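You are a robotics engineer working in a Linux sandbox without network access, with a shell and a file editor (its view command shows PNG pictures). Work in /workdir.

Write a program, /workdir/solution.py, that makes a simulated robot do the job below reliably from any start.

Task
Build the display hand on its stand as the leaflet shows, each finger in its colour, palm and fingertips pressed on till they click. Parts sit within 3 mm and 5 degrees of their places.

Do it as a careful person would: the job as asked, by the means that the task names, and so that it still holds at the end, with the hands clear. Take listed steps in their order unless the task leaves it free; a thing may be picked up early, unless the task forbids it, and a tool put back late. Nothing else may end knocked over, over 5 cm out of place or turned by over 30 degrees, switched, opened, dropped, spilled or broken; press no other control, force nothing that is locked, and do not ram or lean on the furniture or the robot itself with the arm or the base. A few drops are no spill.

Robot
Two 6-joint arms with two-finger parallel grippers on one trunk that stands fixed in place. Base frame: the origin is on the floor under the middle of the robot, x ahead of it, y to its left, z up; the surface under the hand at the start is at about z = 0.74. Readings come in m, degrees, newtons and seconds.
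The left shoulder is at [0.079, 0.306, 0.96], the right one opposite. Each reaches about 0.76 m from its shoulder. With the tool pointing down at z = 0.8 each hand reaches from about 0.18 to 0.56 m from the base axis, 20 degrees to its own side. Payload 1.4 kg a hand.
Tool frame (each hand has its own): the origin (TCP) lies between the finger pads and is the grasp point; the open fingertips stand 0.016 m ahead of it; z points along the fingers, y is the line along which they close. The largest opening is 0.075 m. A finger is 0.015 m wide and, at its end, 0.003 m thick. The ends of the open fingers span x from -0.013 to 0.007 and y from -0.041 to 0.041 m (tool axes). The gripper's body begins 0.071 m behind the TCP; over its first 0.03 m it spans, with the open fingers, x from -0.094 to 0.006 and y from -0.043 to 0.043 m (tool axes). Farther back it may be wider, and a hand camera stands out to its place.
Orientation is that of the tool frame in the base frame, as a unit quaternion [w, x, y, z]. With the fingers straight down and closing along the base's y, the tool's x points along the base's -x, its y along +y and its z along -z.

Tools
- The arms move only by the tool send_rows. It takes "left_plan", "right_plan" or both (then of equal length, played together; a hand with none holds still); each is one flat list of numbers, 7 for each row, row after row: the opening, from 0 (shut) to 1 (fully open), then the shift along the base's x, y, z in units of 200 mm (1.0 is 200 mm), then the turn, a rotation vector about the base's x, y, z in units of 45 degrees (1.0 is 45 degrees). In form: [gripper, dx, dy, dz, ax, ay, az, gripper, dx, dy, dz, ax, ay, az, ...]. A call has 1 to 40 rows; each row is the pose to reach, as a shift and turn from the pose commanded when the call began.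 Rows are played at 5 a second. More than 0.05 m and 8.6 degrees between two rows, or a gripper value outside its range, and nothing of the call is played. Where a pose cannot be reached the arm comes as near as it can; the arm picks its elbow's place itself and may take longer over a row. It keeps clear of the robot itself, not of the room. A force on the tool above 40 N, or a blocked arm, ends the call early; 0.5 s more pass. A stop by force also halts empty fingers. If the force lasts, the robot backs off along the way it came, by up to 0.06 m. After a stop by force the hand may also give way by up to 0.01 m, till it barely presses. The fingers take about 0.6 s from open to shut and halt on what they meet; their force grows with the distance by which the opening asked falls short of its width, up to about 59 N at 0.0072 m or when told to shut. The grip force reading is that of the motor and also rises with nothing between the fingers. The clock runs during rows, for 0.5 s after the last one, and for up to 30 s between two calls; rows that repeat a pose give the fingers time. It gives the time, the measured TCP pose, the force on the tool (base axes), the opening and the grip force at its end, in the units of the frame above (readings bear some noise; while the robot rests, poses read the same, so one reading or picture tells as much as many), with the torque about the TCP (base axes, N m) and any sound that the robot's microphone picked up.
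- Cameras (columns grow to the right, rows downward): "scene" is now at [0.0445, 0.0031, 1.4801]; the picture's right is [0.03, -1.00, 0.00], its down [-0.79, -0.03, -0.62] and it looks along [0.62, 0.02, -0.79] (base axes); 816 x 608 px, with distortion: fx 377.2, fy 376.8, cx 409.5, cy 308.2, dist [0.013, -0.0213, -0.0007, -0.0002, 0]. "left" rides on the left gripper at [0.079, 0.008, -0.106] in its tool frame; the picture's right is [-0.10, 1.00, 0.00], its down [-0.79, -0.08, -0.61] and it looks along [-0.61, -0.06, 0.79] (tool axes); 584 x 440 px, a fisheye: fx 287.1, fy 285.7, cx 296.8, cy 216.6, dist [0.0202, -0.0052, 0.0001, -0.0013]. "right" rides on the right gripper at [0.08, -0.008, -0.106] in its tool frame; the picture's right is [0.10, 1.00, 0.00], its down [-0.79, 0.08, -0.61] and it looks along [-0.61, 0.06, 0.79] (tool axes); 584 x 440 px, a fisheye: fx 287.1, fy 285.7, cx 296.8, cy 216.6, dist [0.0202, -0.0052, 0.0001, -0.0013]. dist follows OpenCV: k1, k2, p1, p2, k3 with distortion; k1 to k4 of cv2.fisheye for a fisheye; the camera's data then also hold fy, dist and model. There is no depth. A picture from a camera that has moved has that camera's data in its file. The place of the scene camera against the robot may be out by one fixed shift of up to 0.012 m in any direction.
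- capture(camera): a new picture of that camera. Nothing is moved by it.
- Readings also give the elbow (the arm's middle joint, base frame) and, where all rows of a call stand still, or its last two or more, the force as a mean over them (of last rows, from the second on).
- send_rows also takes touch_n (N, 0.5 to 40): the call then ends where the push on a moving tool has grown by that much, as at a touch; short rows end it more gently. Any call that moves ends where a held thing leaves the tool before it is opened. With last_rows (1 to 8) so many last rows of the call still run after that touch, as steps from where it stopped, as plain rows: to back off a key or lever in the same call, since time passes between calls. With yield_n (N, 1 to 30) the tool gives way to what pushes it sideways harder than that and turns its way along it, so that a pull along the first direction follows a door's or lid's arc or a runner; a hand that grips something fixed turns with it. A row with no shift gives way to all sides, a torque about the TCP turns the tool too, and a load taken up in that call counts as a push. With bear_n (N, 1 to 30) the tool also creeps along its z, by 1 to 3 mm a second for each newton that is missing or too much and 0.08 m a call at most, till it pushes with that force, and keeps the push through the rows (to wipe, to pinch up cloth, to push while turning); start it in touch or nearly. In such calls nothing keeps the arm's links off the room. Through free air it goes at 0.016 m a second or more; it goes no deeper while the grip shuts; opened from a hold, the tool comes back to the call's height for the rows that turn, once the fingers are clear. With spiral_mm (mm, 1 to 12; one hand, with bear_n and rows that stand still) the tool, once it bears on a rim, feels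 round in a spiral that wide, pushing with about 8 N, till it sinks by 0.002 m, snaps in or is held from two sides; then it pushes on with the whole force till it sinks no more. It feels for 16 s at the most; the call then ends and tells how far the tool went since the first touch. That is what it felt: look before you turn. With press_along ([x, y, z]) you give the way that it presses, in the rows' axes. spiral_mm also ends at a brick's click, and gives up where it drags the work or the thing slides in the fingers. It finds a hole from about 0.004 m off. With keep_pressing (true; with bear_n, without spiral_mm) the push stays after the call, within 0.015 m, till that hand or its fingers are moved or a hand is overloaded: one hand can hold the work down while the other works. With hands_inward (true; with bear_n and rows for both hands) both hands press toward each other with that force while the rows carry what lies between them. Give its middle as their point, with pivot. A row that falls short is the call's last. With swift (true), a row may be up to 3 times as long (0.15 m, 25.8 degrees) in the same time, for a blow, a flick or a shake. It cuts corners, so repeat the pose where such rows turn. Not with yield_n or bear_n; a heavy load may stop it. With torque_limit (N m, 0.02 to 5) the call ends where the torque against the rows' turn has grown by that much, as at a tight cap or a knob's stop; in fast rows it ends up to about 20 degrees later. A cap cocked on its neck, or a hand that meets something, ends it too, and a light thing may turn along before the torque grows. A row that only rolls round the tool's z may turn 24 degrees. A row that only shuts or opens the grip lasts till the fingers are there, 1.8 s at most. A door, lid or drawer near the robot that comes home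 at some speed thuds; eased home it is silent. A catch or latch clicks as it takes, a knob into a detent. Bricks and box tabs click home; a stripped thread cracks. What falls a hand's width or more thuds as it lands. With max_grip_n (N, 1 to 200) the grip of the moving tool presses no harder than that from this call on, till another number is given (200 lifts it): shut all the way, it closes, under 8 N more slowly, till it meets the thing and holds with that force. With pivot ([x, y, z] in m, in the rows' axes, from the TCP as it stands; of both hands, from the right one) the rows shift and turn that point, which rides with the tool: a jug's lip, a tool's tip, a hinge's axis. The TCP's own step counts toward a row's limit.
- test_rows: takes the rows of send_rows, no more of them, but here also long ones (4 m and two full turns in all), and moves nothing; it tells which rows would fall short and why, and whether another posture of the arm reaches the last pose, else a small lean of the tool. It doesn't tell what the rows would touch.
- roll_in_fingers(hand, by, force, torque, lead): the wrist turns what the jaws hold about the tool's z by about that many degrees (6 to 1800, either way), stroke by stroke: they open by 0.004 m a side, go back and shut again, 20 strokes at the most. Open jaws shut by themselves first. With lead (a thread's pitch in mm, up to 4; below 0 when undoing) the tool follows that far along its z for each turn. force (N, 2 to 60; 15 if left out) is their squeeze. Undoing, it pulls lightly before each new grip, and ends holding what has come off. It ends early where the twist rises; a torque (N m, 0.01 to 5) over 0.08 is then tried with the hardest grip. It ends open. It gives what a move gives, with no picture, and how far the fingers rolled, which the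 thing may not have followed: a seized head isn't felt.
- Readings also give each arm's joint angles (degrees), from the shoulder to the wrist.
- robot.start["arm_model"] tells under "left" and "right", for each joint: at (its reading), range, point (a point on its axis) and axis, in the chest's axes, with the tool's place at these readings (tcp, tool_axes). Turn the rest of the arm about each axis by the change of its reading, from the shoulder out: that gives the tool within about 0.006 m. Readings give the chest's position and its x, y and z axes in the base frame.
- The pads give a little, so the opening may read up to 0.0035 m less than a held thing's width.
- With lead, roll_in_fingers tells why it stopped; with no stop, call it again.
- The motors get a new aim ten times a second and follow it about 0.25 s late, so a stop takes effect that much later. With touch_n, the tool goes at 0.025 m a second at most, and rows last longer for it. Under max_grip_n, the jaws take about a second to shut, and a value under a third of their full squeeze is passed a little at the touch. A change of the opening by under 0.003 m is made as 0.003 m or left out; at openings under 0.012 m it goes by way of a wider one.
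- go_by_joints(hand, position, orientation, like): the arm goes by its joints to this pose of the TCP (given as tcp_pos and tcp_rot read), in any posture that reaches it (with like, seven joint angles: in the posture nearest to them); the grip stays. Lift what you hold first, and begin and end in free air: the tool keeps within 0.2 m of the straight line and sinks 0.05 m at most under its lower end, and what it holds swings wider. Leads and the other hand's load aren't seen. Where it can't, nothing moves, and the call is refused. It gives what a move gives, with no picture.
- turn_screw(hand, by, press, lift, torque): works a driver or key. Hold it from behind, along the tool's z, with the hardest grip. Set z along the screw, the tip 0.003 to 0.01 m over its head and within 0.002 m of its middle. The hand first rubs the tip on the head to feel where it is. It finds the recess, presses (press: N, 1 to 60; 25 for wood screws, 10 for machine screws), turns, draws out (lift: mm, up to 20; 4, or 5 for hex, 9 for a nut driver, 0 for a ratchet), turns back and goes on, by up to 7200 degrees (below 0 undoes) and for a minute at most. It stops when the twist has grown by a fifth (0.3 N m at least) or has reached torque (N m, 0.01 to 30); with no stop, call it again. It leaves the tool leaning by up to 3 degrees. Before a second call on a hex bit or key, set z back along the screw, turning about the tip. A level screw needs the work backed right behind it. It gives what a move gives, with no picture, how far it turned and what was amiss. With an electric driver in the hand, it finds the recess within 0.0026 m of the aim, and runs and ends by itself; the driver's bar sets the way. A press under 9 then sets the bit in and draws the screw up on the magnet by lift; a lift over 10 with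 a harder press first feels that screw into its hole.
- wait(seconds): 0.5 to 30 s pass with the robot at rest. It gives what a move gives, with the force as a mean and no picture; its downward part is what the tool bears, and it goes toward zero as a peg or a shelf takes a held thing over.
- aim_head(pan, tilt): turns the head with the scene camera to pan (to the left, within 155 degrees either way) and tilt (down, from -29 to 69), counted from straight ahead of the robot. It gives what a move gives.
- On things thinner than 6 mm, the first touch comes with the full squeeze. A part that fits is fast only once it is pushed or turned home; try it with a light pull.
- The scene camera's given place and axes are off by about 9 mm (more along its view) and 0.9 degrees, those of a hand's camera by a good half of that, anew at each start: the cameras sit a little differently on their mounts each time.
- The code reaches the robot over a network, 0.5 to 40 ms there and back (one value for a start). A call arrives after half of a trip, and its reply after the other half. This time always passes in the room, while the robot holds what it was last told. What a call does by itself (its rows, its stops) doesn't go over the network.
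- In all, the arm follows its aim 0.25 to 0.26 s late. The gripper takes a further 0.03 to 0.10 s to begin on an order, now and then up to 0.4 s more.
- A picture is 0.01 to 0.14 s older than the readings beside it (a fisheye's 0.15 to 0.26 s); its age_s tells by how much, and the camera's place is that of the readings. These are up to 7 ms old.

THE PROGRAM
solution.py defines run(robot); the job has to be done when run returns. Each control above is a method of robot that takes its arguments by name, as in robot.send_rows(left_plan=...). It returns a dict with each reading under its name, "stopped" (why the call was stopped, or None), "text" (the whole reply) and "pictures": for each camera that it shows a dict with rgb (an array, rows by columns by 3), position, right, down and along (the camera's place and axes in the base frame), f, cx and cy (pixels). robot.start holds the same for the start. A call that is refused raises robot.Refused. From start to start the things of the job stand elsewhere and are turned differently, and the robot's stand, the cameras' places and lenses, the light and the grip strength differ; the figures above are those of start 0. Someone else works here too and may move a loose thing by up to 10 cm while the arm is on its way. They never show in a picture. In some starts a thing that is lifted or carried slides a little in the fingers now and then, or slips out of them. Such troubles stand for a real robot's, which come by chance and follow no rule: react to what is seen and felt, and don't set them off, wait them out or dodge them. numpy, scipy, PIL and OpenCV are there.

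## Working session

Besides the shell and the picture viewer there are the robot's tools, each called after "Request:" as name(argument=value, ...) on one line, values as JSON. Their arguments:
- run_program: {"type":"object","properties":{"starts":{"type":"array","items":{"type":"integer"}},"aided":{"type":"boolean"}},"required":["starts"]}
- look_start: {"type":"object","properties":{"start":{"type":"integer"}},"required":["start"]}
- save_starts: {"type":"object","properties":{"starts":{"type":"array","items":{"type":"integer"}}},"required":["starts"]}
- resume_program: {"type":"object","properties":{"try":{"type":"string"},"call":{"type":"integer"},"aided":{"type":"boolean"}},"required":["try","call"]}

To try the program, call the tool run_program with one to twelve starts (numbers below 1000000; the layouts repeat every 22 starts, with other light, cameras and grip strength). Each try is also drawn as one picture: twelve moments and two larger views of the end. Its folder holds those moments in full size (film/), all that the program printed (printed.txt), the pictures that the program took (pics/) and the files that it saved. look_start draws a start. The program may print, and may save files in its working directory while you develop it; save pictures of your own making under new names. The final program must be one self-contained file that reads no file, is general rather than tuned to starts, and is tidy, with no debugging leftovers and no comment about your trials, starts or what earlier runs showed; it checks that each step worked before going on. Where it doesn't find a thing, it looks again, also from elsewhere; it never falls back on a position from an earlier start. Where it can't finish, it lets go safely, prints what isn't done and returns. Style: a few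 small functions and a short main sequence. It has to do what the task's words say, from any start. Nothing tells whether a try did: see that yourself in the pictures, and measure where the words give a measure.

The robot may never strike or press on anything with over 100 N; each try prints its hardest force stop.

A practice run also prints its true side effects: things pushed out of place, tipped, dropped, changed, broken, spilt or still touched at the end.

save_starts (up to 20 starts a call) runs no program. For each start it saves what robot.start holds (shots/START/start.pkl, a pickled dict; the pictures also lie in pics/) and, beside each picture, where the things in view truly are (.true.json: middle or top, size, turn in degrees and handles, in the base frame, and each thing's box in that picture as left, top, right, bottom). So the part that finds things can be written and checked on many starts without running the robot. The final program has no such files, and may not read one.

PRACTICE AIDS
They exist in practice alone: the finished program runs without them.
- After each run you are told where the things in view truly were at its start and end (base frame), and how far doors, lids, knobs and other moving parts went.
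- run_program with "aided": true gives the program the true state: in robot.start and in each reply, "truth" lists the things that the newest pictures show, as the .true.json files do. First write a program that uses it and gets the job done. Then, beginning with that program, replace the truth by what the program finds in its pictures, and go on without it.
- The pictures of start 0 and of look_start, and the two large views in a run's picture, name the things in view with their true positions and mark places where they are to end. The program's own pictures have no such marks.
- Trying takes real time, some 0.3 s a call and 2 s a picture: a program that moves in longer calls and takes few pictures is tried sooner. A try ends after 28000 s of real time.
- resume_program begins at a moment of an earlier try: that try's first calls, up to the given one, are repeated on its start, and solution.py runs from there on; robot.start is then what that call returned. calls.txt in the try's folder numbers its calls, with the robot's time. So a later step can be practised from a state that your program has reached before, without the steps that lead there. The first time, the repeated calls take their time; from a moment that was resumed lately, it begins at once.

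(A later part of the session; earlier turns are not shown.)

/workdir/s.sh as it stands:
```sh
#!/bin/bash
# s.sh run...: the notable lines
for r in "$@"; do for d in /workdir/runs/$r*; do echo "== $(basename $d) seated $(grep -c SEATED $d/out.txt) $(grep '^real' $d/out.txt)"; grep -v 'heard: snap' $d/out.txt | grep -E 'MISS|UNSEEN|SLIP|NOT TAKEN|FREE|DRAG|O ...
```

Request:
run_program(starts=[16,38,60,23,25,31,34,35,36,37,39,40], aided=true)

```text
start 16: the program ran to its end; ended at 841 s after 482 calls; force stops 0; side effects: none; picture: runs/035_start16/film.png
truly, at the start (base frame, m): hand stand middle [0.516, 0.136, 0.777], turned -67.0 degrees; cuff middle [0.388, 0.266, 0.752], turned 63.0 degrees; wrist ring middle [0.505, -0.211, 0.747], turned 89.0 degrees; long finger segment middle [0.305, 0.204, 0.757], turned 117.0 degrees; long finger segment middle [0.409, 0.079, 0.755], turned -137.0 degrees; short finger segment middle [0.551, 0.342, 0.749], turned -95.0 degrees; long finger segment middle [0.379, 0.171, 0.758], turned 169.0 degrees; short finger segment middle [0.337, -0.035, 0.751], turned -7.0 degrees; long finger segment middle [0.362, 0.015, 0.756], turned 131.0 degrees; short finger segment middle [0.579, -0.307, 0.749], turned 156.0 degrees; long finger segment middle [0.288, -0.124, 0.752], turned 89.0 degrees; short finger segment middle [0.44, 0.353, 0.747], turned 176.0 degrees; palm middle [0.703, -0.082, 0.809], turned -64.0 degrees; fingertip middle [0.537, 0.271, 0.749], turned -9.0 degrees; fingertip middle [0.389, -0.258, 0.749], turned -174.0 degrees; fingertip middle [0.391, 0.379, 0.749], turned -50.0 degrees
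truly, at the end (base frame, m): hand stand middle [0.516, 0.136, 0.777], turned -67.0 degrees; cuff middle [0.516, 0.137, 0.766], turned -20.0 degrees; wrist ring middle [0.516, 0.136, 0.785], turned 128.0 degrees; long finger segment middle [0.492, 0.192, 0.846], turned 90.0 degrees; long finger segment middle [0.502, 0.169, 0.878], turned -148.0 degrees; short finger segment middle [0.502, 0.169, 0.903], turned -162.0 degrees; long finger segment middle [0.511, 0.147, 0.881], turned 161.0 degrees; short finger segment middle [0.512, 0.147, 0.91], turned 5.0 degrees; long finger segment middle [0.521, 0.126, 0.879], turned 108.0 degrees; short finger segment middle [0.521, 0.126, 0.904], turned 130.0 degrees; long finger segment middle [0.53, 0.103, 0.875], turned 116.0 degrees; short finger segment middle [0.531, 0.103, 0.895], turned 138.0 degrees; palm middle [0.511, 0.148, 0.862], turned -67.0 degrees; fingertip middle [0.502, 0.169, 0.922], turned 114.0 degrees; fingertip middle [0.521, 0.125, 0.924], turned 129.0 degrees; fingertip middle [0.492, 0.193, 0.873], turned 142.0 degrees

start 38: the program ran to its end; ended at 261 s after 173 calls; force stops 0; side effects: none; picture: runs/035_start38/film.png
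truly, at the start (base frame, m): hand stand middle [0.516, 0.136, 0.777], turned -67.0 degrees; cuff middle [0.388, 0.266, 0.752], turned 63.0 degrees; wrist ring middle [0.505, -0.211, 0.747], turned 89.0 degrees; long finger segment middle [0.305, 0.204, 0.757], turned 117.0 degrees; long finger segment middle [0.409, 0.079, 0.755], turned -137.0 degrees; short finger segment middle [0.551, 0.342, 0.749], turned -95.0 degrees; long finger segment middle [0.379, 0.171, 0.758], turned 169.0 degrees; short finger segment middle [0.337, -0.035, 0.751], turned -7.0 degrees; long finger segment middle [0.362, 0.015, 0.756], turned 131.0 degrees; short finger segment middle [0.579, -0.307, 0.749], turned 156.0 degrees; long finger segment middle [0.288, -0.124, 0.752], turned 89.0 degrees; short finger segment middle [0.44, 0.353, 0.747], turned 176.0 degrees; palm middle [0.703, -0.082, 0.809], turned -64.0 degrees; fingertip middle [0.537, 0.271, 0.749], turned -9.0 degrees; fingertip middle [0.389, -0.258, 0.749], turned -174.0 degrees; fingertip middle [0.391, 0.379, 0.749], turned -50.0 degrees
truly, at the end (base frame, m): hand stand middle [0.516, 0.136, 0.777], turned -67.0 degrees; cuff middle [0.516, 0.136, 0.766], turned -24.0 degrees; wrist ring middle [0.517, 0.136, 0.785], turned 114.0 degrees; long finger segment middle [0.305, 0.204, 0.757], turned 117.0 degrees; long finger segment middle [0.399, 0.081, 0.756], turned -138.0 degrees; short finger segment middle [0.551, 0.342, 0.749], turned -95.0 degrees; long finger segment middle [0.379, 0.171, 0.758], turned 169.0 degrees; short finger segment middle [0.337, -0.035, 0.751], turned -7.0 degrees; long finger segment middle [0.362, 0.015, 0.756], turned 131.0 degrees; short finger segment middle [0.579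, -0.307, 0.749], turned 156.0 degrees; long finger segment middle [0.288, -0.124, 0.752], turned 89.0 degrees; short finger segment middle [0.44, 0.353, 0.747], turned 176.0 degrees; palm middle [0.414, 0.126, 0.771], turned -81.0 degrees; fingertip middle [0.537, 0.271, 0.749], turned -9.0 degrees; fingertip middle [0.389, -0.258, 0.749], turned -174.0 degrees; fingertip middle [0.391, 0.379, 0.749], turned -50.0 degrees
Stopped: the palm can't be found. Not fitted: palm, long orange segment, long red segment, long yellow segment, long green segment, long purple segment, short red segment, short yellow segment, short green segment, short purple segment, fingertip, fingertip, fingertip, fingertip, fingertip.

start 60: the program ran to its end; ended at 866 s after 512 calls; force stops 0; side effects: none; picture: runs/035_start60/film.png
truly, at the start (base frame, m): hand stand middle [0.516, 0.136, 0.777], turned -67.0 degrees; cuff middle [0.388, 0.266, 0.752], turned 63.0 degrees; wrist ring middle [0.505, -0.211, 0.747], turned 89.0 degrees; long finger segment middle [0.305, 0.204, 0.757], turned 117.0 degrees; long finger segment middle [0.409, 0.079, 0.755], turned -137.0 degrees; short finger segment middle [0.551, 0.342, 0.749], turned -95.0 degrees; long finger segment middle [0.379, 0.171, 0.758], turned 169.0 degrees; short finger segment middle [0.337, -0.035, 0.751], turned -7.0 degrees; long finger segment middle [0.362, 0.015, 0.756], turned 131.0 degrees; short finger segment middle [0.579, -0.307, 0.749], turned 156.0 degrees; long finger segment middle [0.288, -0.124, 0.752], turned 89.0 degrees; short finger segment middle [0.44, 0.353, 0.747], turned 176.0 degrees; palm middle [0.703, -0.082, 0.809], turned -64.0 degrees; fingertip middle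 [0.537, 0.271, 0.749], turned -9.0 degrees; fingertip middle [0.389, -0.258, 0.749], turned -174.0 degrees; fingertip middle [0.391, 0.379, 0.749], turned -50.0 degrees
truly, at the end (base frame, m): hand stand middle [0.516, 0.136, 0.777], turned -67.0 degrees; cuff middle [0.516, 0.137, 0.766], turned -23.0 degrees; wrist ring middle [0.517, 0.137, 0.785], turned 113.0 degrees; long finger segment middle [0.49, 0.192, 0.846], turned 100.0 degrees; long finger segment middle [0.501, 0.169, 0.878], turned -141.0 degrees; short finger segment middle [0.501, 0.169, 0.903], turned -160.0 degrees; long finger segment middle [0.511, 0.147, 0.881], turned 164.0 degrees; short finger segment middle [0.511, 0.147, 0.91], turned 18.0 degrees; long finger segment middle [0.521, 0.126, 0.879], turned 112.0 degrees; short finger segment middle [0.521, 0.126, 0.904], turned 146.0 degrees; long finger segment middle [0.532, 0.104, 0.875], turned 94.0 degrees; short finger segment middle [0.531, 0.103, 0.895], turned 104.0 degrees; palm middle [0.511, 0.147, 0.862], turned -65.0 degrees; fingertip middle [0.501, 0.169, 0.922], turned 123.0 degrees; fingertip middle [0.521, 0.125, 0.924], turned -80.0 degrees; fingertip middle [0.49, 0.192, 0.873], turned 146.0 degrees

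start 23: the program ran to its end; ended at 848 s after 495 calls; force stops 0; side effects: none; picture: runs/035_start23/film.png
truly, at the start (base frame, m): hand stand middle [0.488, 0.061, 0.777], turned -105.0 degrees; cuff middle [0.258, 0.207, 0.752], turned 49.0 degrees; wrist ring middle [0.284, -0.314, 0.747], turned -3.0 degrees; long finger segment middle [0.329, 0.384, 0.757], turned 54.0 degrees; long finger segment middle [0.375, -0.109, 0.755], turned 160.0 degrees; short finger segment middle [0.612, 0.034, 0.749], turned 83.0 degrees; long finger segment middle [0.391, 0.046, 0.758], turned -75.0 degrees; short finger segment middle [0.517, 0.346, 0.751], turned -158.0 degrees; long finger segment middle [0.489, 0.475, 0.756], turned -113.0 degrees; short finger segment middle [0.544, -0.333, 0.749], turned -98.0 degrees; long finger segment middle [0.369, 0.185, 0.752], turned 158.0 degrees; short finger segment middle [0.483, 0.209, 0.747], turned 66.0 degrees; palm middle [0.463, -0.131, 0.809], turned -76.0 degrees; fingertip middle [0.265, 0.32, 0.749], turned -75.0 degrees; fingertip middle [0.519, -0.214, 0.749], turned -126.0 degrees; fingertip middle [0.367, 0.342, 0.749], turned 94.0 degrees
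truly, at the end (base frame, m): hand stand middle [0.488, 0.061, 0.777], turned -105.0 degrees; cuff middle [0.488, 0.06, 0.766], turned -122.0 degrees; wrist ring middle [0.488, 0.06, 0.785], turned -23.0 degrees; long finger segment middle [0.506, 0.119, 0.846], turned 126.0 degrees; long finger segment middle [0.499, 0.095, 0.878], turned 141.0 degrees; short finger segment middle [0.498, 0.095, 0.903], turned 50.0 degrees; long finger segment middle [0.492, 0.072, 0.881], turned -110.0 degrees; short finger segment middle [0.491, 0.072, 0.91], turned -175.0 degrees; long finger segment middle [0.484, 0.049, 0.879], turned -158.0 degrees; short finger segment middle [0.484, 0.049, 0.904], turned -31.0 degrees; long finger segment middle [0.478, 0.026, 0.875], turned 157.0 degrees; short finger segment middle [0.478, 0.026, 0.895], turned -1.0 degrees; palm middle [0.492, 0.072, 0.862], turned -107.0 degrees; fingertip middle [0.506, 0.119, 0.873], turned 119.0 degrees; fingertip middle [0.484, 0.049, 0.924], turned -92.0 degrees; fingertip middle [0.498, 0.095, 0.922], turned 119.0 degrees

start 25: the program ran to its end; ended at 824 s after 485 calls; force stops 0; side effects: none; picture: runs/035_start25/film.png
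truly, at the start (base frame, m): hand stand middle [0.433, 0.188, 0.777], turned -25.0 degrees; cuff middle [0.264, 0.237, 0.752], turned -35.0 degrees; wrist ring middle [0.342, -0.098, 0.747], turned 42.0 degrees; long finger segment middle [0.34, 0.045, 0.757], turned -154.0 degrees; long finger segment middle [0.25, -0.271, 0.755], turned 179.0 degrees; short finger segment middle [0.391, 0.301, 0.749], turned 57.0 degrees; long finger segment middle [0.44, -0.08, 0.758], turned -81.0 degrees; short finger segment middle [0.303, 0.362, 0.751], turned -162.0 degrees; long finger segment middle [0.559, 0.306, 0.756], turned -63.0 degrees; short finger segment middle [0.395, -0.05, 0.749], turned 78.0 degrees; long finger segment middle [0.389, -0.273, 0.752], turned 51.0 degrees; short finger segment middle [0.535, 0.349, 0.747], turned -161.0 degrees; palm middle [0.478, -0.182, 0.809], turned -123.0 degrees; fingertip middle [0.474, 0.043, 0.749], turned -61.0 degrees; fingertip middle [0.336, -0.211, 0.749], turned 32.0 degrees; fingertip middle [0.238, 0.114, 0.749], turned -122.0 degrees
truly, at the end (base frame, m): hand stand middle [0.433, 0.188, 0.777], turned -25.0 degrees; cuff middle [0.433, 0.187, 0.766], turned 16.0 degrees; wrist ring middle [0.433, 0.188, 0.785], turned 19.0 degrees; long finger segment middle [0.378, 0.214, 0.846], turned -137.0 degrees; long finger segment middle [0.401, 0.203, 0.878], turned -67.0 degrees; short finger segment middle [0.401, 0.203, 0.903], turned 33.0 degrees; long finger segment middle [0.423, 0.193, 0.881], turned -47.0 degrees; short finger segment middle [0.422, 0.193, 0.91], turned 130.0 degrees; long finger segment middle [0.444, 0.182, 0.879], turned -87.0 degrees; short finger segment middle [0.444,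 0.183, 0.904], turned 94.0 degrees; long finger segment middle [0.466, 0.172, 0.875], turned 86.0 degrees; short finger segment middle [0.466, 0.173, 0.895], turned 161.0 degrees; palm middle [0.422, 0.193, 0.862], turned -25.0 degrees; fingertip middle [0.423, 0.193, 0.931], turned 156.0 degrees; fingertip middle [0.378, 0.214, 0.873], turned -158.0 degrees; fingertip middle [0.444, 0.183, 0.924], turned 22.0 degrees

start 31: the program ran to its end; ended at 715 s after 456 calls; force stops 0; side effects: none; picture: runs/035_start31/film.png
truly, at the start (base frame, m): hand stand middle [0.388, 0.265, 0.777], turned 94.0 degrees; cuff middle [0.397, 0.121, 0.752], turned -104.0 degrees; wrist ring middle [0.31, -0.087, 0.747], turned -65.0 degrees; long finger segment middle [0.592, 0.397, 0.757], turned 62.0 degrees; long finger segment middle [0.561, -0.168, 0.755], turned 108.0 degrees; short finger segment middle [0.409, 0.507, 0.749], turned 36.0 degrees; long finger segment middle [0.551, -0.102, 0.758], turned 93.0 degrees; short finger segment middle [0.546, 0.322, 0.751], turned 59.0 degrees; long finger segment middle [0.623, 0.23, 0.756], turned -166.0 degrees; short finger segment middle [0.448, -0.121, 0.749], turned -61.0 degrees; long finger segment middle [0.319, 0.002, 0.752], turned 15.0 degrees; short finger segment middle [0.246, 0.364, 0.747], turned 81.0 degrees; palm middle [0.548, 0.076, 0.809], turned -97.0 degrees; fingertip middle [0.302, 0.144, 0.749], turned 156.0 degrees; fingertip middle [0.314, -0.165, 0.749], turned 48.0 degrees; fingertip middle [0.487, 0.494, 0.749], turned -8.0 degrees
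truly, at the end (base frame, m): hand stand middle [0.388, 0.265, 0.777], turned 94.0 degrees; cuff middle [0.388, 0.265, 0.766], turned -86.0 degrees; wrist ring middle [0.388, 0.264, 0.785], turned -41.0 degrees; long finger segment middle [0.383, 0.325, 0.846], turned -11.0 degrees; long finger segment middle [0.385, 0.3, 0.878], turned 128.0 degrees; short finger segment middle [0.385, 0.3, 0.903], turned -75.0 degrees; long finger segment middle [0.387, 0.276, 0.881], turned 85.0 degrees; short finger segment middle [0.387, 0.276, 0.91], turned 39.0 degrees; long finger segment middle [0.389, 0.253, 0.879], turned -117.0 degrees; short finger segment middle [0.389, 0.253, 0.904], turned -78.0 degrees; long finger segment middle [0.39, 0.229, 0.875], turned 22.0 degrees; short finger segment middle [0.391, 0.228, 0.895], turned -82.0 degrees; palm middle [0.387, 0.277, 0.862], turned -86.0 degrees; fingertip middle [0.387, 0.277, 0.931], turned -11.0 degrees; fingertip middle [0.391, 0.229, 0.913], turned -117.0 degrees; fingertip middle [0.385, 0.3, 0.923], turned 139.0 degrees

start 34: the program ran to its end; ended at 918 s after 527 calls; force stops 0; side effects: none; picture: runs/035_start34/film.png
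truly, at the start (base frame, m): hand stand middle [0.527, 0.083, 0.777], turned 178.0 degrees; cuff middle [0.417, 0.22, 0.752], turned 95.0 degrees; wrist ring middle [0.332, 0.283, 0.747], turned -110.0 degrees; long finger segment middle [0.43, 0.386, 0.757], turned 48.0 degrees; long finger segment middle [0.401, -0.221, 0.755], turned 42.0 degrees; short finger segment middle [0.245, 0.412, 0.749], turned -99.0 degrees; long finger segment middle [0.356, -0.295, 0.758], turned 45.0 degrees; short finger segment middle [0.475, 0.283, 0.751], turned -75.0 degrees; long finger segment middle [0.319, 0.415, 0.756], turned 67.0 degrees; short finger segment middle [0.588, -0.112, 0.749], turned -96.0 degrees; long finger segment middle [0.476, -0.161, 0.752], turned 103.0 degrees; short finger segment middle [0.405, 0.122, 0.747], turned 87.0 degrees; palm middle [0.473, -0.052, 0.809], turned -64.0 degrees; fingertip middle [0.406, 0.051, 0.749], turned -165.0 degrees; fingertip middle [0.308, -0.178, 0.749], turned 70.0 degrees; fingertip middle [0.293, 0.124, 0.749], turned 125.0 degrees
truly, at the end (base frame, m): hand stand middle [0.526, 0.084, 0.777], turned 179.0 degrees; cuff middle [0.526, 0.083, 0.766], turned 80.0 degrees; wrist ring middle [0.525, 0.084, 0.785], turned 115.0 degrees; long finger segment middle [0.464, 0.085, 0.846], turned 3.0 degrees; long finger segment middle [0.49, 0.085, 0.878], turned 70.0 degrees; short finger segment middle [0.49, 0.084, 0.903], turned 80.0 degrees; long finger segment middle [0.513, 0.084, 0.881], turned 104.0 degrees; short finger segment middle [0.514, 0.084, 0.91], turned -74.0 degrees; palm middle [0.513, 0.084, 0.862], turned -1.0 degrees; fingertip middle [0.538, 0.084, 0.924], turned -179.0 degrees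; fingertip middle [0.464, 0.085, 0.873], turned -138.0 degrees; fingertip middle [0.514, 0.084, 0.931], turned -159.0 degrees; fingertip middle [0.49, 0.084, 0.922], turned -138.0 degrees; fingertip middle [0.562, 0.083, 0.913], turned 178.0 degrees

start 35: the program ran to its end; ended at 844 s after 487 calls; force stops 0; side effects: none; picture: runs/035_start35/film.png
truly, at the start (base frame, m): hand stand middle [0.412, -0.108, 0.777], turned -97.0 degrees; cuff middle [0.435, 0.155, 0.752], turned 37.0 degrees; wrist ring middle [0.528, -0.046, 0.747], turned 8.0 degrees; long finger segment middle [0.526, 0.186, 0.757], turned -138.0 degrees; long finger segment middle [0.277, -0.071, 0.755], turned 152.0 degrees; short finger segment middle [0.521, 0.039, 0.749], turned -107.0 degrees; long finger segment middle [0.466, -0.377, 0.758], turned 32.0 degrees; short finger segment middle [0.376, 0.352, 0.751], turned 76.0 degrees; long finger segment middle [0.526, 0.268, 0.756], turned 80.0 degrees; short finger segment middle [0.453, -0.308, 0.749], turned -109.0 degrees; long finger segment middle [0.566, 0.012, 0.752], turned 102.0 degrees; short finger segment middle [0.426, 0.3, 0.747], turned -59.0 degrees; palm middle [0.672, -0.194, 0.809], turned -121.0 degrees; fingertip middle [0.624, 0.086, 0.749], turned 133.0 degrees; fingertip middle [0.363, -0.225, 0.749], turned 136.0 degrees; fingertip middle [0.303, 0.265, 0.749], turned 109.0 degrees
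truly, at the end (base frame, m): hand stand middle [0.412, -0.108, 0.777], turned -97.0 degrees; cuff middle [0.411, -0.108, 0.766], turned 14.0 degrees; wrist ring middle [0.411, -0.108, 0.785], turned -106.0 degrees; long finger segment middle [0.418, -0.047, 0.846], turned 172.0 degrees; long finger segment middle [0.416, -0.072, 0.878], turned 143.0 degrees; short finger segment middle [0.416, -0.072, 0.903], turned -52.0 degrees; long finger segment middle [0.413, -0.096, 0.881], turned 104.0 degrees; short finger segment middle [0.413, -0.096, 0.91], turned 56.0 degrees; long finger segment middle [0.41, -0.119, 0.879], turned 18.0 degrees; short finger segment middle [0.41, -0.119, 0.904], turned -22.0 degrees; long finger segment middle [0.408, -0.143, 0.875], turned 96.0 degrees; short finger segment middle [0.408, -0.143, 0.895], turned -123.0 degrees; palm middle [0.413, -0.095, 0.862], turned -96.0 degrees; fingertip middle [0.41, -0.12, 0.924], turned 10.0 degrees; fingertip middle [0.408, -0.143, 0.913], turned -97.0 degrees; fingertip middle [0.416, -0.072, 0.922], turned 132.0 degrees

start 36: the program ran to its end; ended at 954 s after 540 calls; force stops 0; side effects: none; picture: runs/035_start36/film.png
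truly, at the start (base frame, m): hand stand middle [0.519, 0.026, 0.777], turned -62.0 degrees; cuff middle [0.426, 0.491, 0.752], turned -55.0 degrees; wrist ring middle [0.671, -0.07, 0.747], turned -73.0 degrees; long finger segment middle [0.383, -0.076, 0.757], turned -33.0 degrees; long finger segment middle [0.424, -0.177, 0.755], turned -166.0 degrees; short finger segment middle [0.496, 0.337, 0.749], turned -90.0 degrees; long finger segment middle [0.384, 0.039, 0.758], turned -78.0 degrees; short finger segment middle [0.582, 0.269, 0.751], turned 47.0 degrees; long finger segment middle [0.441, 0.238, 0.756], turned 83.0 degrees; short finger segment middle [0.443, -0.293, 0.749], turned 163.0 degrees; long finger segment middle [0.663, -0.003, 0.752], turned -54.0 degrees; short finger segment middle [0.519, 0.197, 0.747], turned -109.0 degrees; palm middle [0.646, -0.176, 0.809], turned -102.0 degrees; fingertip middle [0.395, 0.13, 0.749], turned -171.0 degrees; fingertip middle [0.357, -0.15, 0.749], turned -57.0 degrees; fingertip middle [0.548, 0.385, 0.749], turned -115.0 degrees
truly, at the end (base frame, m): hand stand middle [0.519, 0.026, 0.777], turned -62.0 degrees; cuff middle [0.519, 0.027, 0.766], turned -118.0 degrees; wrist ring middle [0.519, 0.026, 0.785], turned -70.0 degrees; long finger segment middle [0.548, -0.028, 0.846], turned 3.0 degrees; long finger segment middle [0.536, -0.006, 0.878], turned -157.0 degrees; short finger segment middle [0.536, -0.006, 0.903], turned -153.0 degrees; long finger segment middle [0.525, 0.016, 0.881], turned -80.0 degrees; short finger segment middle [0.525, 0.016, 0.91], turned -19.0 degrees; long finger segment middle [0.514, 0.037, 0.879], turned 53.0 degrees; short finger segment middle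 [0.514, 0.037, 0.904], turned -176.0 degrees; long finger segment middle [0.503, 0.058, 0.875], turned -70.0 degrees; short finger segment middle [0.503, 0.058, 0.895], turned -166.0 degrees; palm middle [0.525, 0.015, 0.862], turned 118.0 degrees; fingertip middle [0.525, 0.016, 0.931], turned -34.0 degrees; fingertip middle [0.536, -0.006, 0.922], turned -108.0 degrees; fingertip middle [0.514, 0.037, 0.924], turned 149.0 degrees

start 37: the program ran to its end; ended at 835 s after 490 calls; force stops 0; side effects: none; picture: runs/035_start37/film.png
truly, at the start (base frame, m): hand stand middle [0.341, -0.108, 0.777], turned 96.0 degrees; cuff middle [0.562, 0.071, 0.752], turned -9.0 degrees; wrist ring middle [0.379, -0.464, 0.747], turned -75.0 degrees; long finger segment middle [0.415, 0.343, 0.757], turned 121.0 degrees; long finger segment middle [0.536, -0.106, 0.755], turned -67.0 degrees; short finger segment middle [0.625, 0.248, 0.749], turned 124.0 degrees; long finger segment middle [0.445, -0.339, 0.758], turned -101.0 degrees; short finger segment middle [0.333, 0.277, 0.751], turned 179.0 degrees; long finger segment middle [0.432, 0.227, 0.756], turned 146.0 degrees; short finger segment middle [0.549, -0.205, 0.749], turned 103.0 degrees; long finger segment middle [0.587, -0.097, 0.752], turned -57.0 degrees; short finger segment middle [0.464, -0.094, 0.747], turned -54.0 degrees; palm middle [0.715, -0.144, 0.809], turned -88.0 degrees; fingertip middle [0.538, -0.054, 0.749], turned -19.0 degrees; fingertip middle [0.53, -0.162, 0.749], turned 169.0 degrees; fingertip middle [0.392, 0.115, 0.749], turned -36.0 degrees
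truly, at the end (base frame, m): hand stand middle [0.341, -0.108, 0.777], turned 96.0 degrees; cuff middle [0.341, -0.108, 0.766], turned -43.0 degrees; wrist ring middle [0.341, -0.108, 0.785], turned -9.0 degrees; long finger segment middle [0.333, -0.047, 0.846], turned 67.0 degrees; long finger segment middle [0.337, -0.073, 0.878], turned -16.0 degrees; short finger segment middle [0.337, -0.073, 0.903], turned 40.0 degrees; long finger segment middle [0.339, -0.096, 0.881], turned -10.0 degrees; short finger segment middle [0.339, -0.096, 0.91], turned 153.0 degrees; long finger segment middle [0.343, -0.12, 0.879], turned 73.0 degrees; short finger segment middle [0.342, -0.121, 0.904], turned -90.0 degrees; long finger segment middle [0.345, -0.144, 0.875], turned 11.0 degrees; short finger segment middle [0.345, -0.144, 0.895], turned -148.0 degrees; palm middle [0.339, -0.096, 0.862], turned -83.0 degrees; fingertip middle [0.339, -0.096, 0.931], turned 82.0 degrees; fingertip middle [0.342, -0.12, 0.925], turned -79.0 degrees; fingertip middle [0.334, -0.047, 0.873], turned 96.0 degrees

start 39: the program ran to its end; ended at 836 s after 483 calls; force stops 0; side effects: none; picture: runs/035_start39/film.png
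truly, at the start (base frame, m): hand stand middle [0.478, -0.03, 0.777], turned -106.0 degrees; cuff middle [0.462, 0.126, 0.752], turned -177.0 degrees; wrist ring middle [0.45, -0.526, 0.747], turned -128.0 degrees; long finger segment middle [0.379, -0.215, 0.757], turned 179.0 degrees; long finger segment middle [0.317, -0.055, 0.755], turned -75.0 degrees; short finger segment middle [0.612, -0.143, 0.749], turned 134.0 degrees; long finger segment middle [0.674, -0.083, 0.758], turned 74.0 degrees; short finger segment middle [0.287, 0.317, 0.751], turned 106.0 degrees; long finger segment middle [0.669, 0.069, 0.756], turned -15.0 degrees; short finger segment middle [0.602, -0.023, 0.749], turned 126.0 degrees; long finger segment middle [0.369, -0.363, 0.752], turned 144.0 degrees; short finger segment middle [0.391, 0.102, 0.747], turned -69.0 degrees; palm middle [0.531, -0.267, 0.809], turned -86.0 degrees; fingertip middle [0.405, 0.248, 0.749], turned 29.0 degrees; fingertip middle [0.375, 0.058, 0.749], turned 37.0 degrees; fingertip middle [0.502, 0.183, 0.749], turned 20.0 degrees
truly, at the end (base frame, m): hand stand middle [0.478, -0.03, 0.777], turned -106.0 degrees; cuff middle [0.477, -0.03, 0.766], turned 163.0 degrees; wrist ring middle [0.477, -0.03, 0.785], turned -156.0 degrees; long finger segment middle [0.495, 0.029, 0.846], turned 175.0 degrees; long finger segment middle [0.488, 0.004, 0.878], turned -98.0 degrees; short finger segment middle [0.487, 0.005, 0.903], turned 179.0 degrees; long finger segment middle [0.481, -0.018, 0.881], turned 115.0 degrees; short finger segment middle [0.481, -0.019, 0.91], turned 146.0 degrees; long finger segment middle [0.474, -0.042, 0.879], turned -15.0 degrees; short finger segment middle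 [0.474, -0.042, 0.904], turned 139.0 degrees; long finger segment middle [0.468, -0.064, 0.875], turned -129.0 degrees; short finger segment middle [0.467, -0.065, 0.895], turned -39.0 degrees; palm middle [0.481, -0.018, 0.862], turned -106.0 degrees; fingertip middle [0.495, 0.029, 0.873], turned 119.0 degrees; fingertip middle [0.488, 0.004, 0.923], turned 118.0 degrees; fingertip middle [0.481, -0.019, 0.931], turned 89.0 degrees

start 40: the program ran to its end; ended at 857 s after 483 calls; force stops 0; side effects: none; picture: runs/035_start40/film.png
truly, at the start (base frame, m): hand stand middle [0.45, -0.093, 0.777], turned 86.0 degrees; cuff middle [0.447, 0.134, 0.752], turned -163.0 degrees; wrist ring middle [0.453, -0.228, 0.747], turned 97.0 degrees; long finger segment middle [0.414, 0.389, 0.757], turned 153.0 degrees; long finger segment middle [0.329, -0.15, 0.755], turned 173.0 degrees; short finger segment middle [0.51, 0.205, 0.749], turned 123.0 degrees; long finger segment middle [0.59, -0.162, 0.758], turned -90.0 degrees; short finger segment middle [0.589, 0.027, 0.751], turned -102.0 degrees; long finger segment middle [0.36, 0.312, 0.756], turned -24.0 degrees; short finger segment middle [0.671, -0.176, 0.749], turned 132.0 degrees; short finger segment middle [0.383, 0.269, 0.747], turned -43.0 degrees; palm middle [0.552, -0.295, 0.809], turned -63.0 degrees; fingertip middle [0.58, 0.161, 0.749], turned 110.0 degrees; fingertip middle [0.54, -0.059, 0.749], turned -120.0 degrees; fingertip middle [0.511, 0.097, 0.749], turned 119.0 degrees; fingertip middle [0.533, -0.206, 0.749], turned 36.0 degrees
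truly, at the end (base frame, m): hand stand middle [0.459, -0.029, 0.777], turned 85.0 degrees; cuff middle [0.459, -0.029, 0.766], turned 179.0 degrees; wrist ring middle [0.459, -0.029, 0.785], turned -179.0 degrees; long finger segment middle [0.465, 0.032, 0.846], turned 73.0 degrees; long finger segment middle [0.463, 0.007, 0.878], turned 168.0 degrees; short finger segment middle [0.462, 0.007, 0.903], turned 71.0 degrees; long finger segment middle [0.461, -0.017, 0.881], turned -39.0 degrees; short finger segment middle [0.461, -0.017, 0.91], turned -107.0 degrees; long finger segment middle [0.459, -0.041, 0.879], turned -122.0 degrees; short finger segment middle [0.459, -0.041, 0.904], turned -158.0 degrees; long finger segment middle [0.457, -0.065, 0.875], turned 31.0 degrees; short finger segment middle [0.457, -0.065, 0.895], turned -172.0 degrees; palm middle [0.46, -0.017, 0.862], turned -95.0 degrees; fingertip middle [0.458, -0.041, 0.924], turned 14.0 degrees; fingertip middle [0.456, -0.065, 0.913], turned -100.0 degrees; fingertip middle [0.462, 0.007, 0.922], turned 86.0 degrees
```

```bash
cd /workdir; sed -i "s/grep -E 'MISS/grep -v -E 'MOVE.*stop|NOW' | grep -E 'MISS/" s.sh;  N=14 W=130 ./s.sh 035; sed -n '/MOVE palm/,$p' runs/035_start38/out.txt | sed 's/  */ /g' | cut -c1-170 | head -70
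```

```text
== 035_start16 seated 17 real 1213 in calls 552 calls 482 looks 161
 MISS (0, 0) [-0.85 7.45 22.89] [1.4, 0.8, 2.2]
== 035_start23 seated 17 real 1167 in calls 555 calls 495 looks 157
== 035_start25 seated 17 real 1229 in calls 551 calls 485 looks 157
== 035_start31 seated 17 real 1044 in calls 509 calls 456 looks 156
 MISS (0, 0) [1.32 6.23 22.47] [-0.7, -0.7, 6.6]
 NOT TAKEN width 0.0167
== 035_start34 seated 17 real 1228 in calls 572 calls 527 looks 177
 OVERVIEW ['stand', 'palm', 'long purple segment']
 MISS (0, 0) [1.54 0.33 23.16] [0.1, -1.3, 6.0]
 MISS (0, 0) [1.59 -0.44 23.18] [0.1, -1.4, 5.6]
 MISS (0, 2.5) [0.68 1.52 23.41] [2.1, -1.8, 5.3]
 MISS (0, -2.5) [2.6 -3.1 23.66] [-0.1, 0.5, 4.3]
 MISS (2.5, 0) [2.39 0.42 23.6] [1.0, -1.6, 5.2]
== 035_start35 seated 17 real 1250 in calls 542 calls 487 looks 166
 MISS (0, 0) [-5.8 7.06 23.16] [-1.2, -1.9, 6.4]
 NOT TAKEN width 0.0175
 NOT TAKEN width 0.0175
== 035_start36 seated 17 real 1275 in calls 576 calls 540 looks 175
FREE fingertip 5 [0.68 0.09 0.75] call 37
DRAG fingertip 5 left [0.68 0.09 0.75] call 37
FREE wrist ring [0.67 -0.06 0.75] call 83
 NOT TAKEN width 0.0526
FREE wrist ring [0.67 -0.06 0.75] call 89
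 NOT TAKEN width 0.0526
FREE wrist ring [0.67 -0.06 0.75] call 93
== 035_start37 seated 17 real 1235 in calls 548 calls 490 looks 171
 NOT TAKEN width 0.0518
 NOT TAKEN width 0.0518
== 035_start38 seated 2 real 314 in calls 157 calls 173 looks 63
 MISS (0, 0) [-2. 8.97 25.12] [0.8, 1.9, 2.8]
 MISS (0, 0) [-3.9 14.93 24.56] [2.4, 2.6, 5.6]
 MISS (0, 2.5) [-4.51 12.37 25.59] [1.4, 2.6, 2.1]
 SLIP in regrip call 141
 SLIP in press_home call 141
 SLIP in attempt call 141
 UNSEEN ['palm'] z [52.] fit [0]
 OVERVIEW ['palm']
 OVERVIEW ['palm']
 OVERVIEW ['palm']
END ['palm', 'long orange segment', 'long red segment', 'short red segment', 'long yellow segment', 'short yellow segment', 'long 
Stopped: the palm can't be found. Not fitted: palm, long orange segment, long red segment, long yellow segment, long green segment, long purple segment, short red segment, short yellow segment, short green segment, short purple segment, fingertip, fingertip, fingertip, fingertip, fingertip.
== 035_start39 seated 17 real 1189 in calls 533 calls 483 looks 155
== 035_start40 seated 17 real 1236 in calls 546 calls 483 looks 157
 OVERVIEW ['short red segment']
== 035_start60 seated 17 real 1167 in calls 559 calls 512 looks 163
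 MISS (0, 0) [0.63 -1.37 57.98] [2.2, -0.7, 3.9]
MOVE palm r50 seat 0 cost 0.2 0.2 h 0 from [ 0.71 -0.11] call 73
 look 27 call 75 r 0 min 0.00 d 0.0 0.00
 look 28 call 76 s 16 min 0.51 d 0.0 0.00
 look 29 call 78 r 1 min 0.78 d 1.8 0.22
 nudge [11.09 14.51 4.49 6.14 7.48 1.53] rot 7.3
 look 30 call 86 r 1 min 0.77 d 0.0 0.01 held 0.77 d[-5.58 0.12 3.94] [ 3.19 -0.98 2.55]
 took width 0.0051
 look 31 call 88 r 3 min 0.54 d 0.9 0.13 held 0.54 d[ 0.19 -0.25 -0.67] [0.26 0.59 0.05]
 look 32 call 90 r 3 min 0.84 d 0.8 0.12 held 0.00 d[-0. 0. 0.] [-0. -0. -0.]
 look 33 call 91 s 11 min 0.87 d 0.0 0.00 held 0.00 d[ 0. 0. -0.] [0. 0. 0.]
 nudge [2.42 1.03 1.51 1.44 0.52] rot 0.3
 look 34 call 96 r 3 min 0.88 d 0.8 0.15 held 0.00 d[ 0. 0. -0.] [0. 0. 0.]
 look 35 call 97 s 11 min 0.87 d 0.0 0.00 held 0.00 d[ 0. 0. -0.] [0. 0. 0.]
 nudge [1.18 1.12 0.41] rot 0.6
 look 36 call 100 r 3 min 0.90 d 0.3 0.05 held 0.00 d[-0. 0. 0.] [ 0. -0. 0.]
 look 37 call 101 s 11 min 0.86 d 0.0 0.00 held 0.00 d[ 0. 0. -0.] [0. 0. 0.]
 nudge [0.59] rot 0.7
 dip [-0.66 2.31 2.88]
 wiggle [ 0.71 -0.25 2.55]
 MISS (0, 0) [-2. 8.97 25.12] [0.8, 1.9, 2.8]
 look 38 call 106 r 3 min 0.83 d 0.6 0.12 held 0.00 d[-0. -0. 0.] [ 0. -0. 0.]
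 look 39 call 107 s 11 min 0.89 d 0.0 0.00 held 0.00 d[ 0. -0. 0.] [0. 0. 0.]
 nudge [0.55] rot 0.3
 dip [-0.91 0.49 3.65]
 wiggle [-0.07 -1.08 2.36]
 MISS (0, 0) [-3.9 14.93 24.56] [2.4, 2.6, 5.6]
 look 40 call 112 r 3 min 0.55 d 1.2 0.17 held 0.00 d[-0. 0. 0.] [ 0. -0. 0.]
 look 41 call 113 s 11 min 0.89 d 0.0 0.00 held 0.00 d[ 0. -0. 0.] [0. 0. 0.]
 nudge [3.25 0.75] rot 0.8
 look 42 call 115 r 3 min 0.56 d 0.2 0.02 held 0.00 d[-0. -0. 0.] [-0. -0. -0.]
 look 43 call 116 s 11 min 0.88 d 0.0 0.00 held 0.00 d[0. 0. 0.] [0. 0. 0.]
 nudge [0.71] rot 0.8
 dip [-2.31 6.7 4.05]
 wiggle [-1.8 6.15 2.5 ]
 MISS (0, 2.5) [-4.51 12.37 25.59] [1.4, 2.6, 2.1]
 look 44 call 121 r 2 min 0.83 d 1.5 0.28 held 0.00 d[-0. -0. 0.] [ 0. 0. -0.] lost ['fingertip 1']
 look 45 call 122 s 11 min 0.87 d 0.0 0.00 held 0.00 d[ 0. -0. 0.] [ 0. 0. -0.]
 nudge [2.68 1.38 1.75 1.81 0.89] rot 1.9
 look 46 call 127 r 2 min 0.89 d 1.0 0.19 held 0.00 d[-0. 0. 0.] [-0. -0. -0.]
 look 47 call 128 s 11 min 0.86 d 0.0 0.00 held 0.00 d[ 0. -0. 0.] [-0. 0. -0.]
 nudge [1.37 2.03 2.19 0.37] rot 1.2
 look 48 call 132 r 2 min 0.88 d 0.2 0.03 held 0.00 d[ 0. 0. -0.] [0. 0. 0.]
 look 49 call 133 s 11 min 0.86 d 0.0 0.00 held 0.00 d[ 0. -0. 0.] [-0. 0. -0.]
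 nudge [0.5] rot 1.2
 dip [ 0.8 -3.71 -5.01]
 nudge [0.] rot 0.0
 SLIP in regrip call 141
 SLIP in press_home call 141
 SLIP in attempt call 141
 look 50 call 145 r 9 min 0.60 d 0.9 0.19
 look 51 call 147 r 5 min 0.69 d 0.6 0.13
 look 52 call 151 l 7 min 0.69 d 2.2 0.14
 UNSEEN ['palm'] z [52.] fit [0]
 NOW palm [0.52 0.12 0.77] [0. 0. 1.] lost
 true palm [414. 126. 771.] yaw -81.0 tilt 86 z [752. 790.] | est-true [96.49 -4.38 38. ] tilt 0.0
 OVERVIEW ['palm']
 look 53 call 153 s 15 min 0.51 d 0.0 0.00 lost ['palm']
 OVERVIEW ['palm']
 look 54 call 154 s 16 min 0.51 d 0.0 0.00 lost ['palm']
 look 55 call 156 l 10 min 0.49 d 0.8 0.20 lost ['palm']
 look 56 call 158 l 10 min 0.46 d 0.5 0.07 lost ['palm']
 look 57 call 160 l 8 min 0.65 d 0.7 0.11 lost ['palm']
 look 58 call 162 l 6 min 0.55 d 0.5 0.37 lost ['palm']
 look 59 call 165 r 7 min 0.54 d 0.5 0.17 lost ['palm']
 look 60 call 167 r 7 min 0.67 d 0.4 0.09 lost ['palm']
 look 61 call 169 r 3 min 0.74 d 0.6 0.13 lost ['palm']
 look 62 call 171 r 5 min 0.83 d 0.2 0.06 lost ['palm']
 OVERVIEW ['palm']
 look 63 call 173 s 16 min 0.51 d 0.0 0.00 lost ['palm']
END ['palm', 'long orange segment', 'long red segment', 'short red segment', 'long yellow segment', 'short yellow segment', 'long green segment', 'short green segment', '
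```

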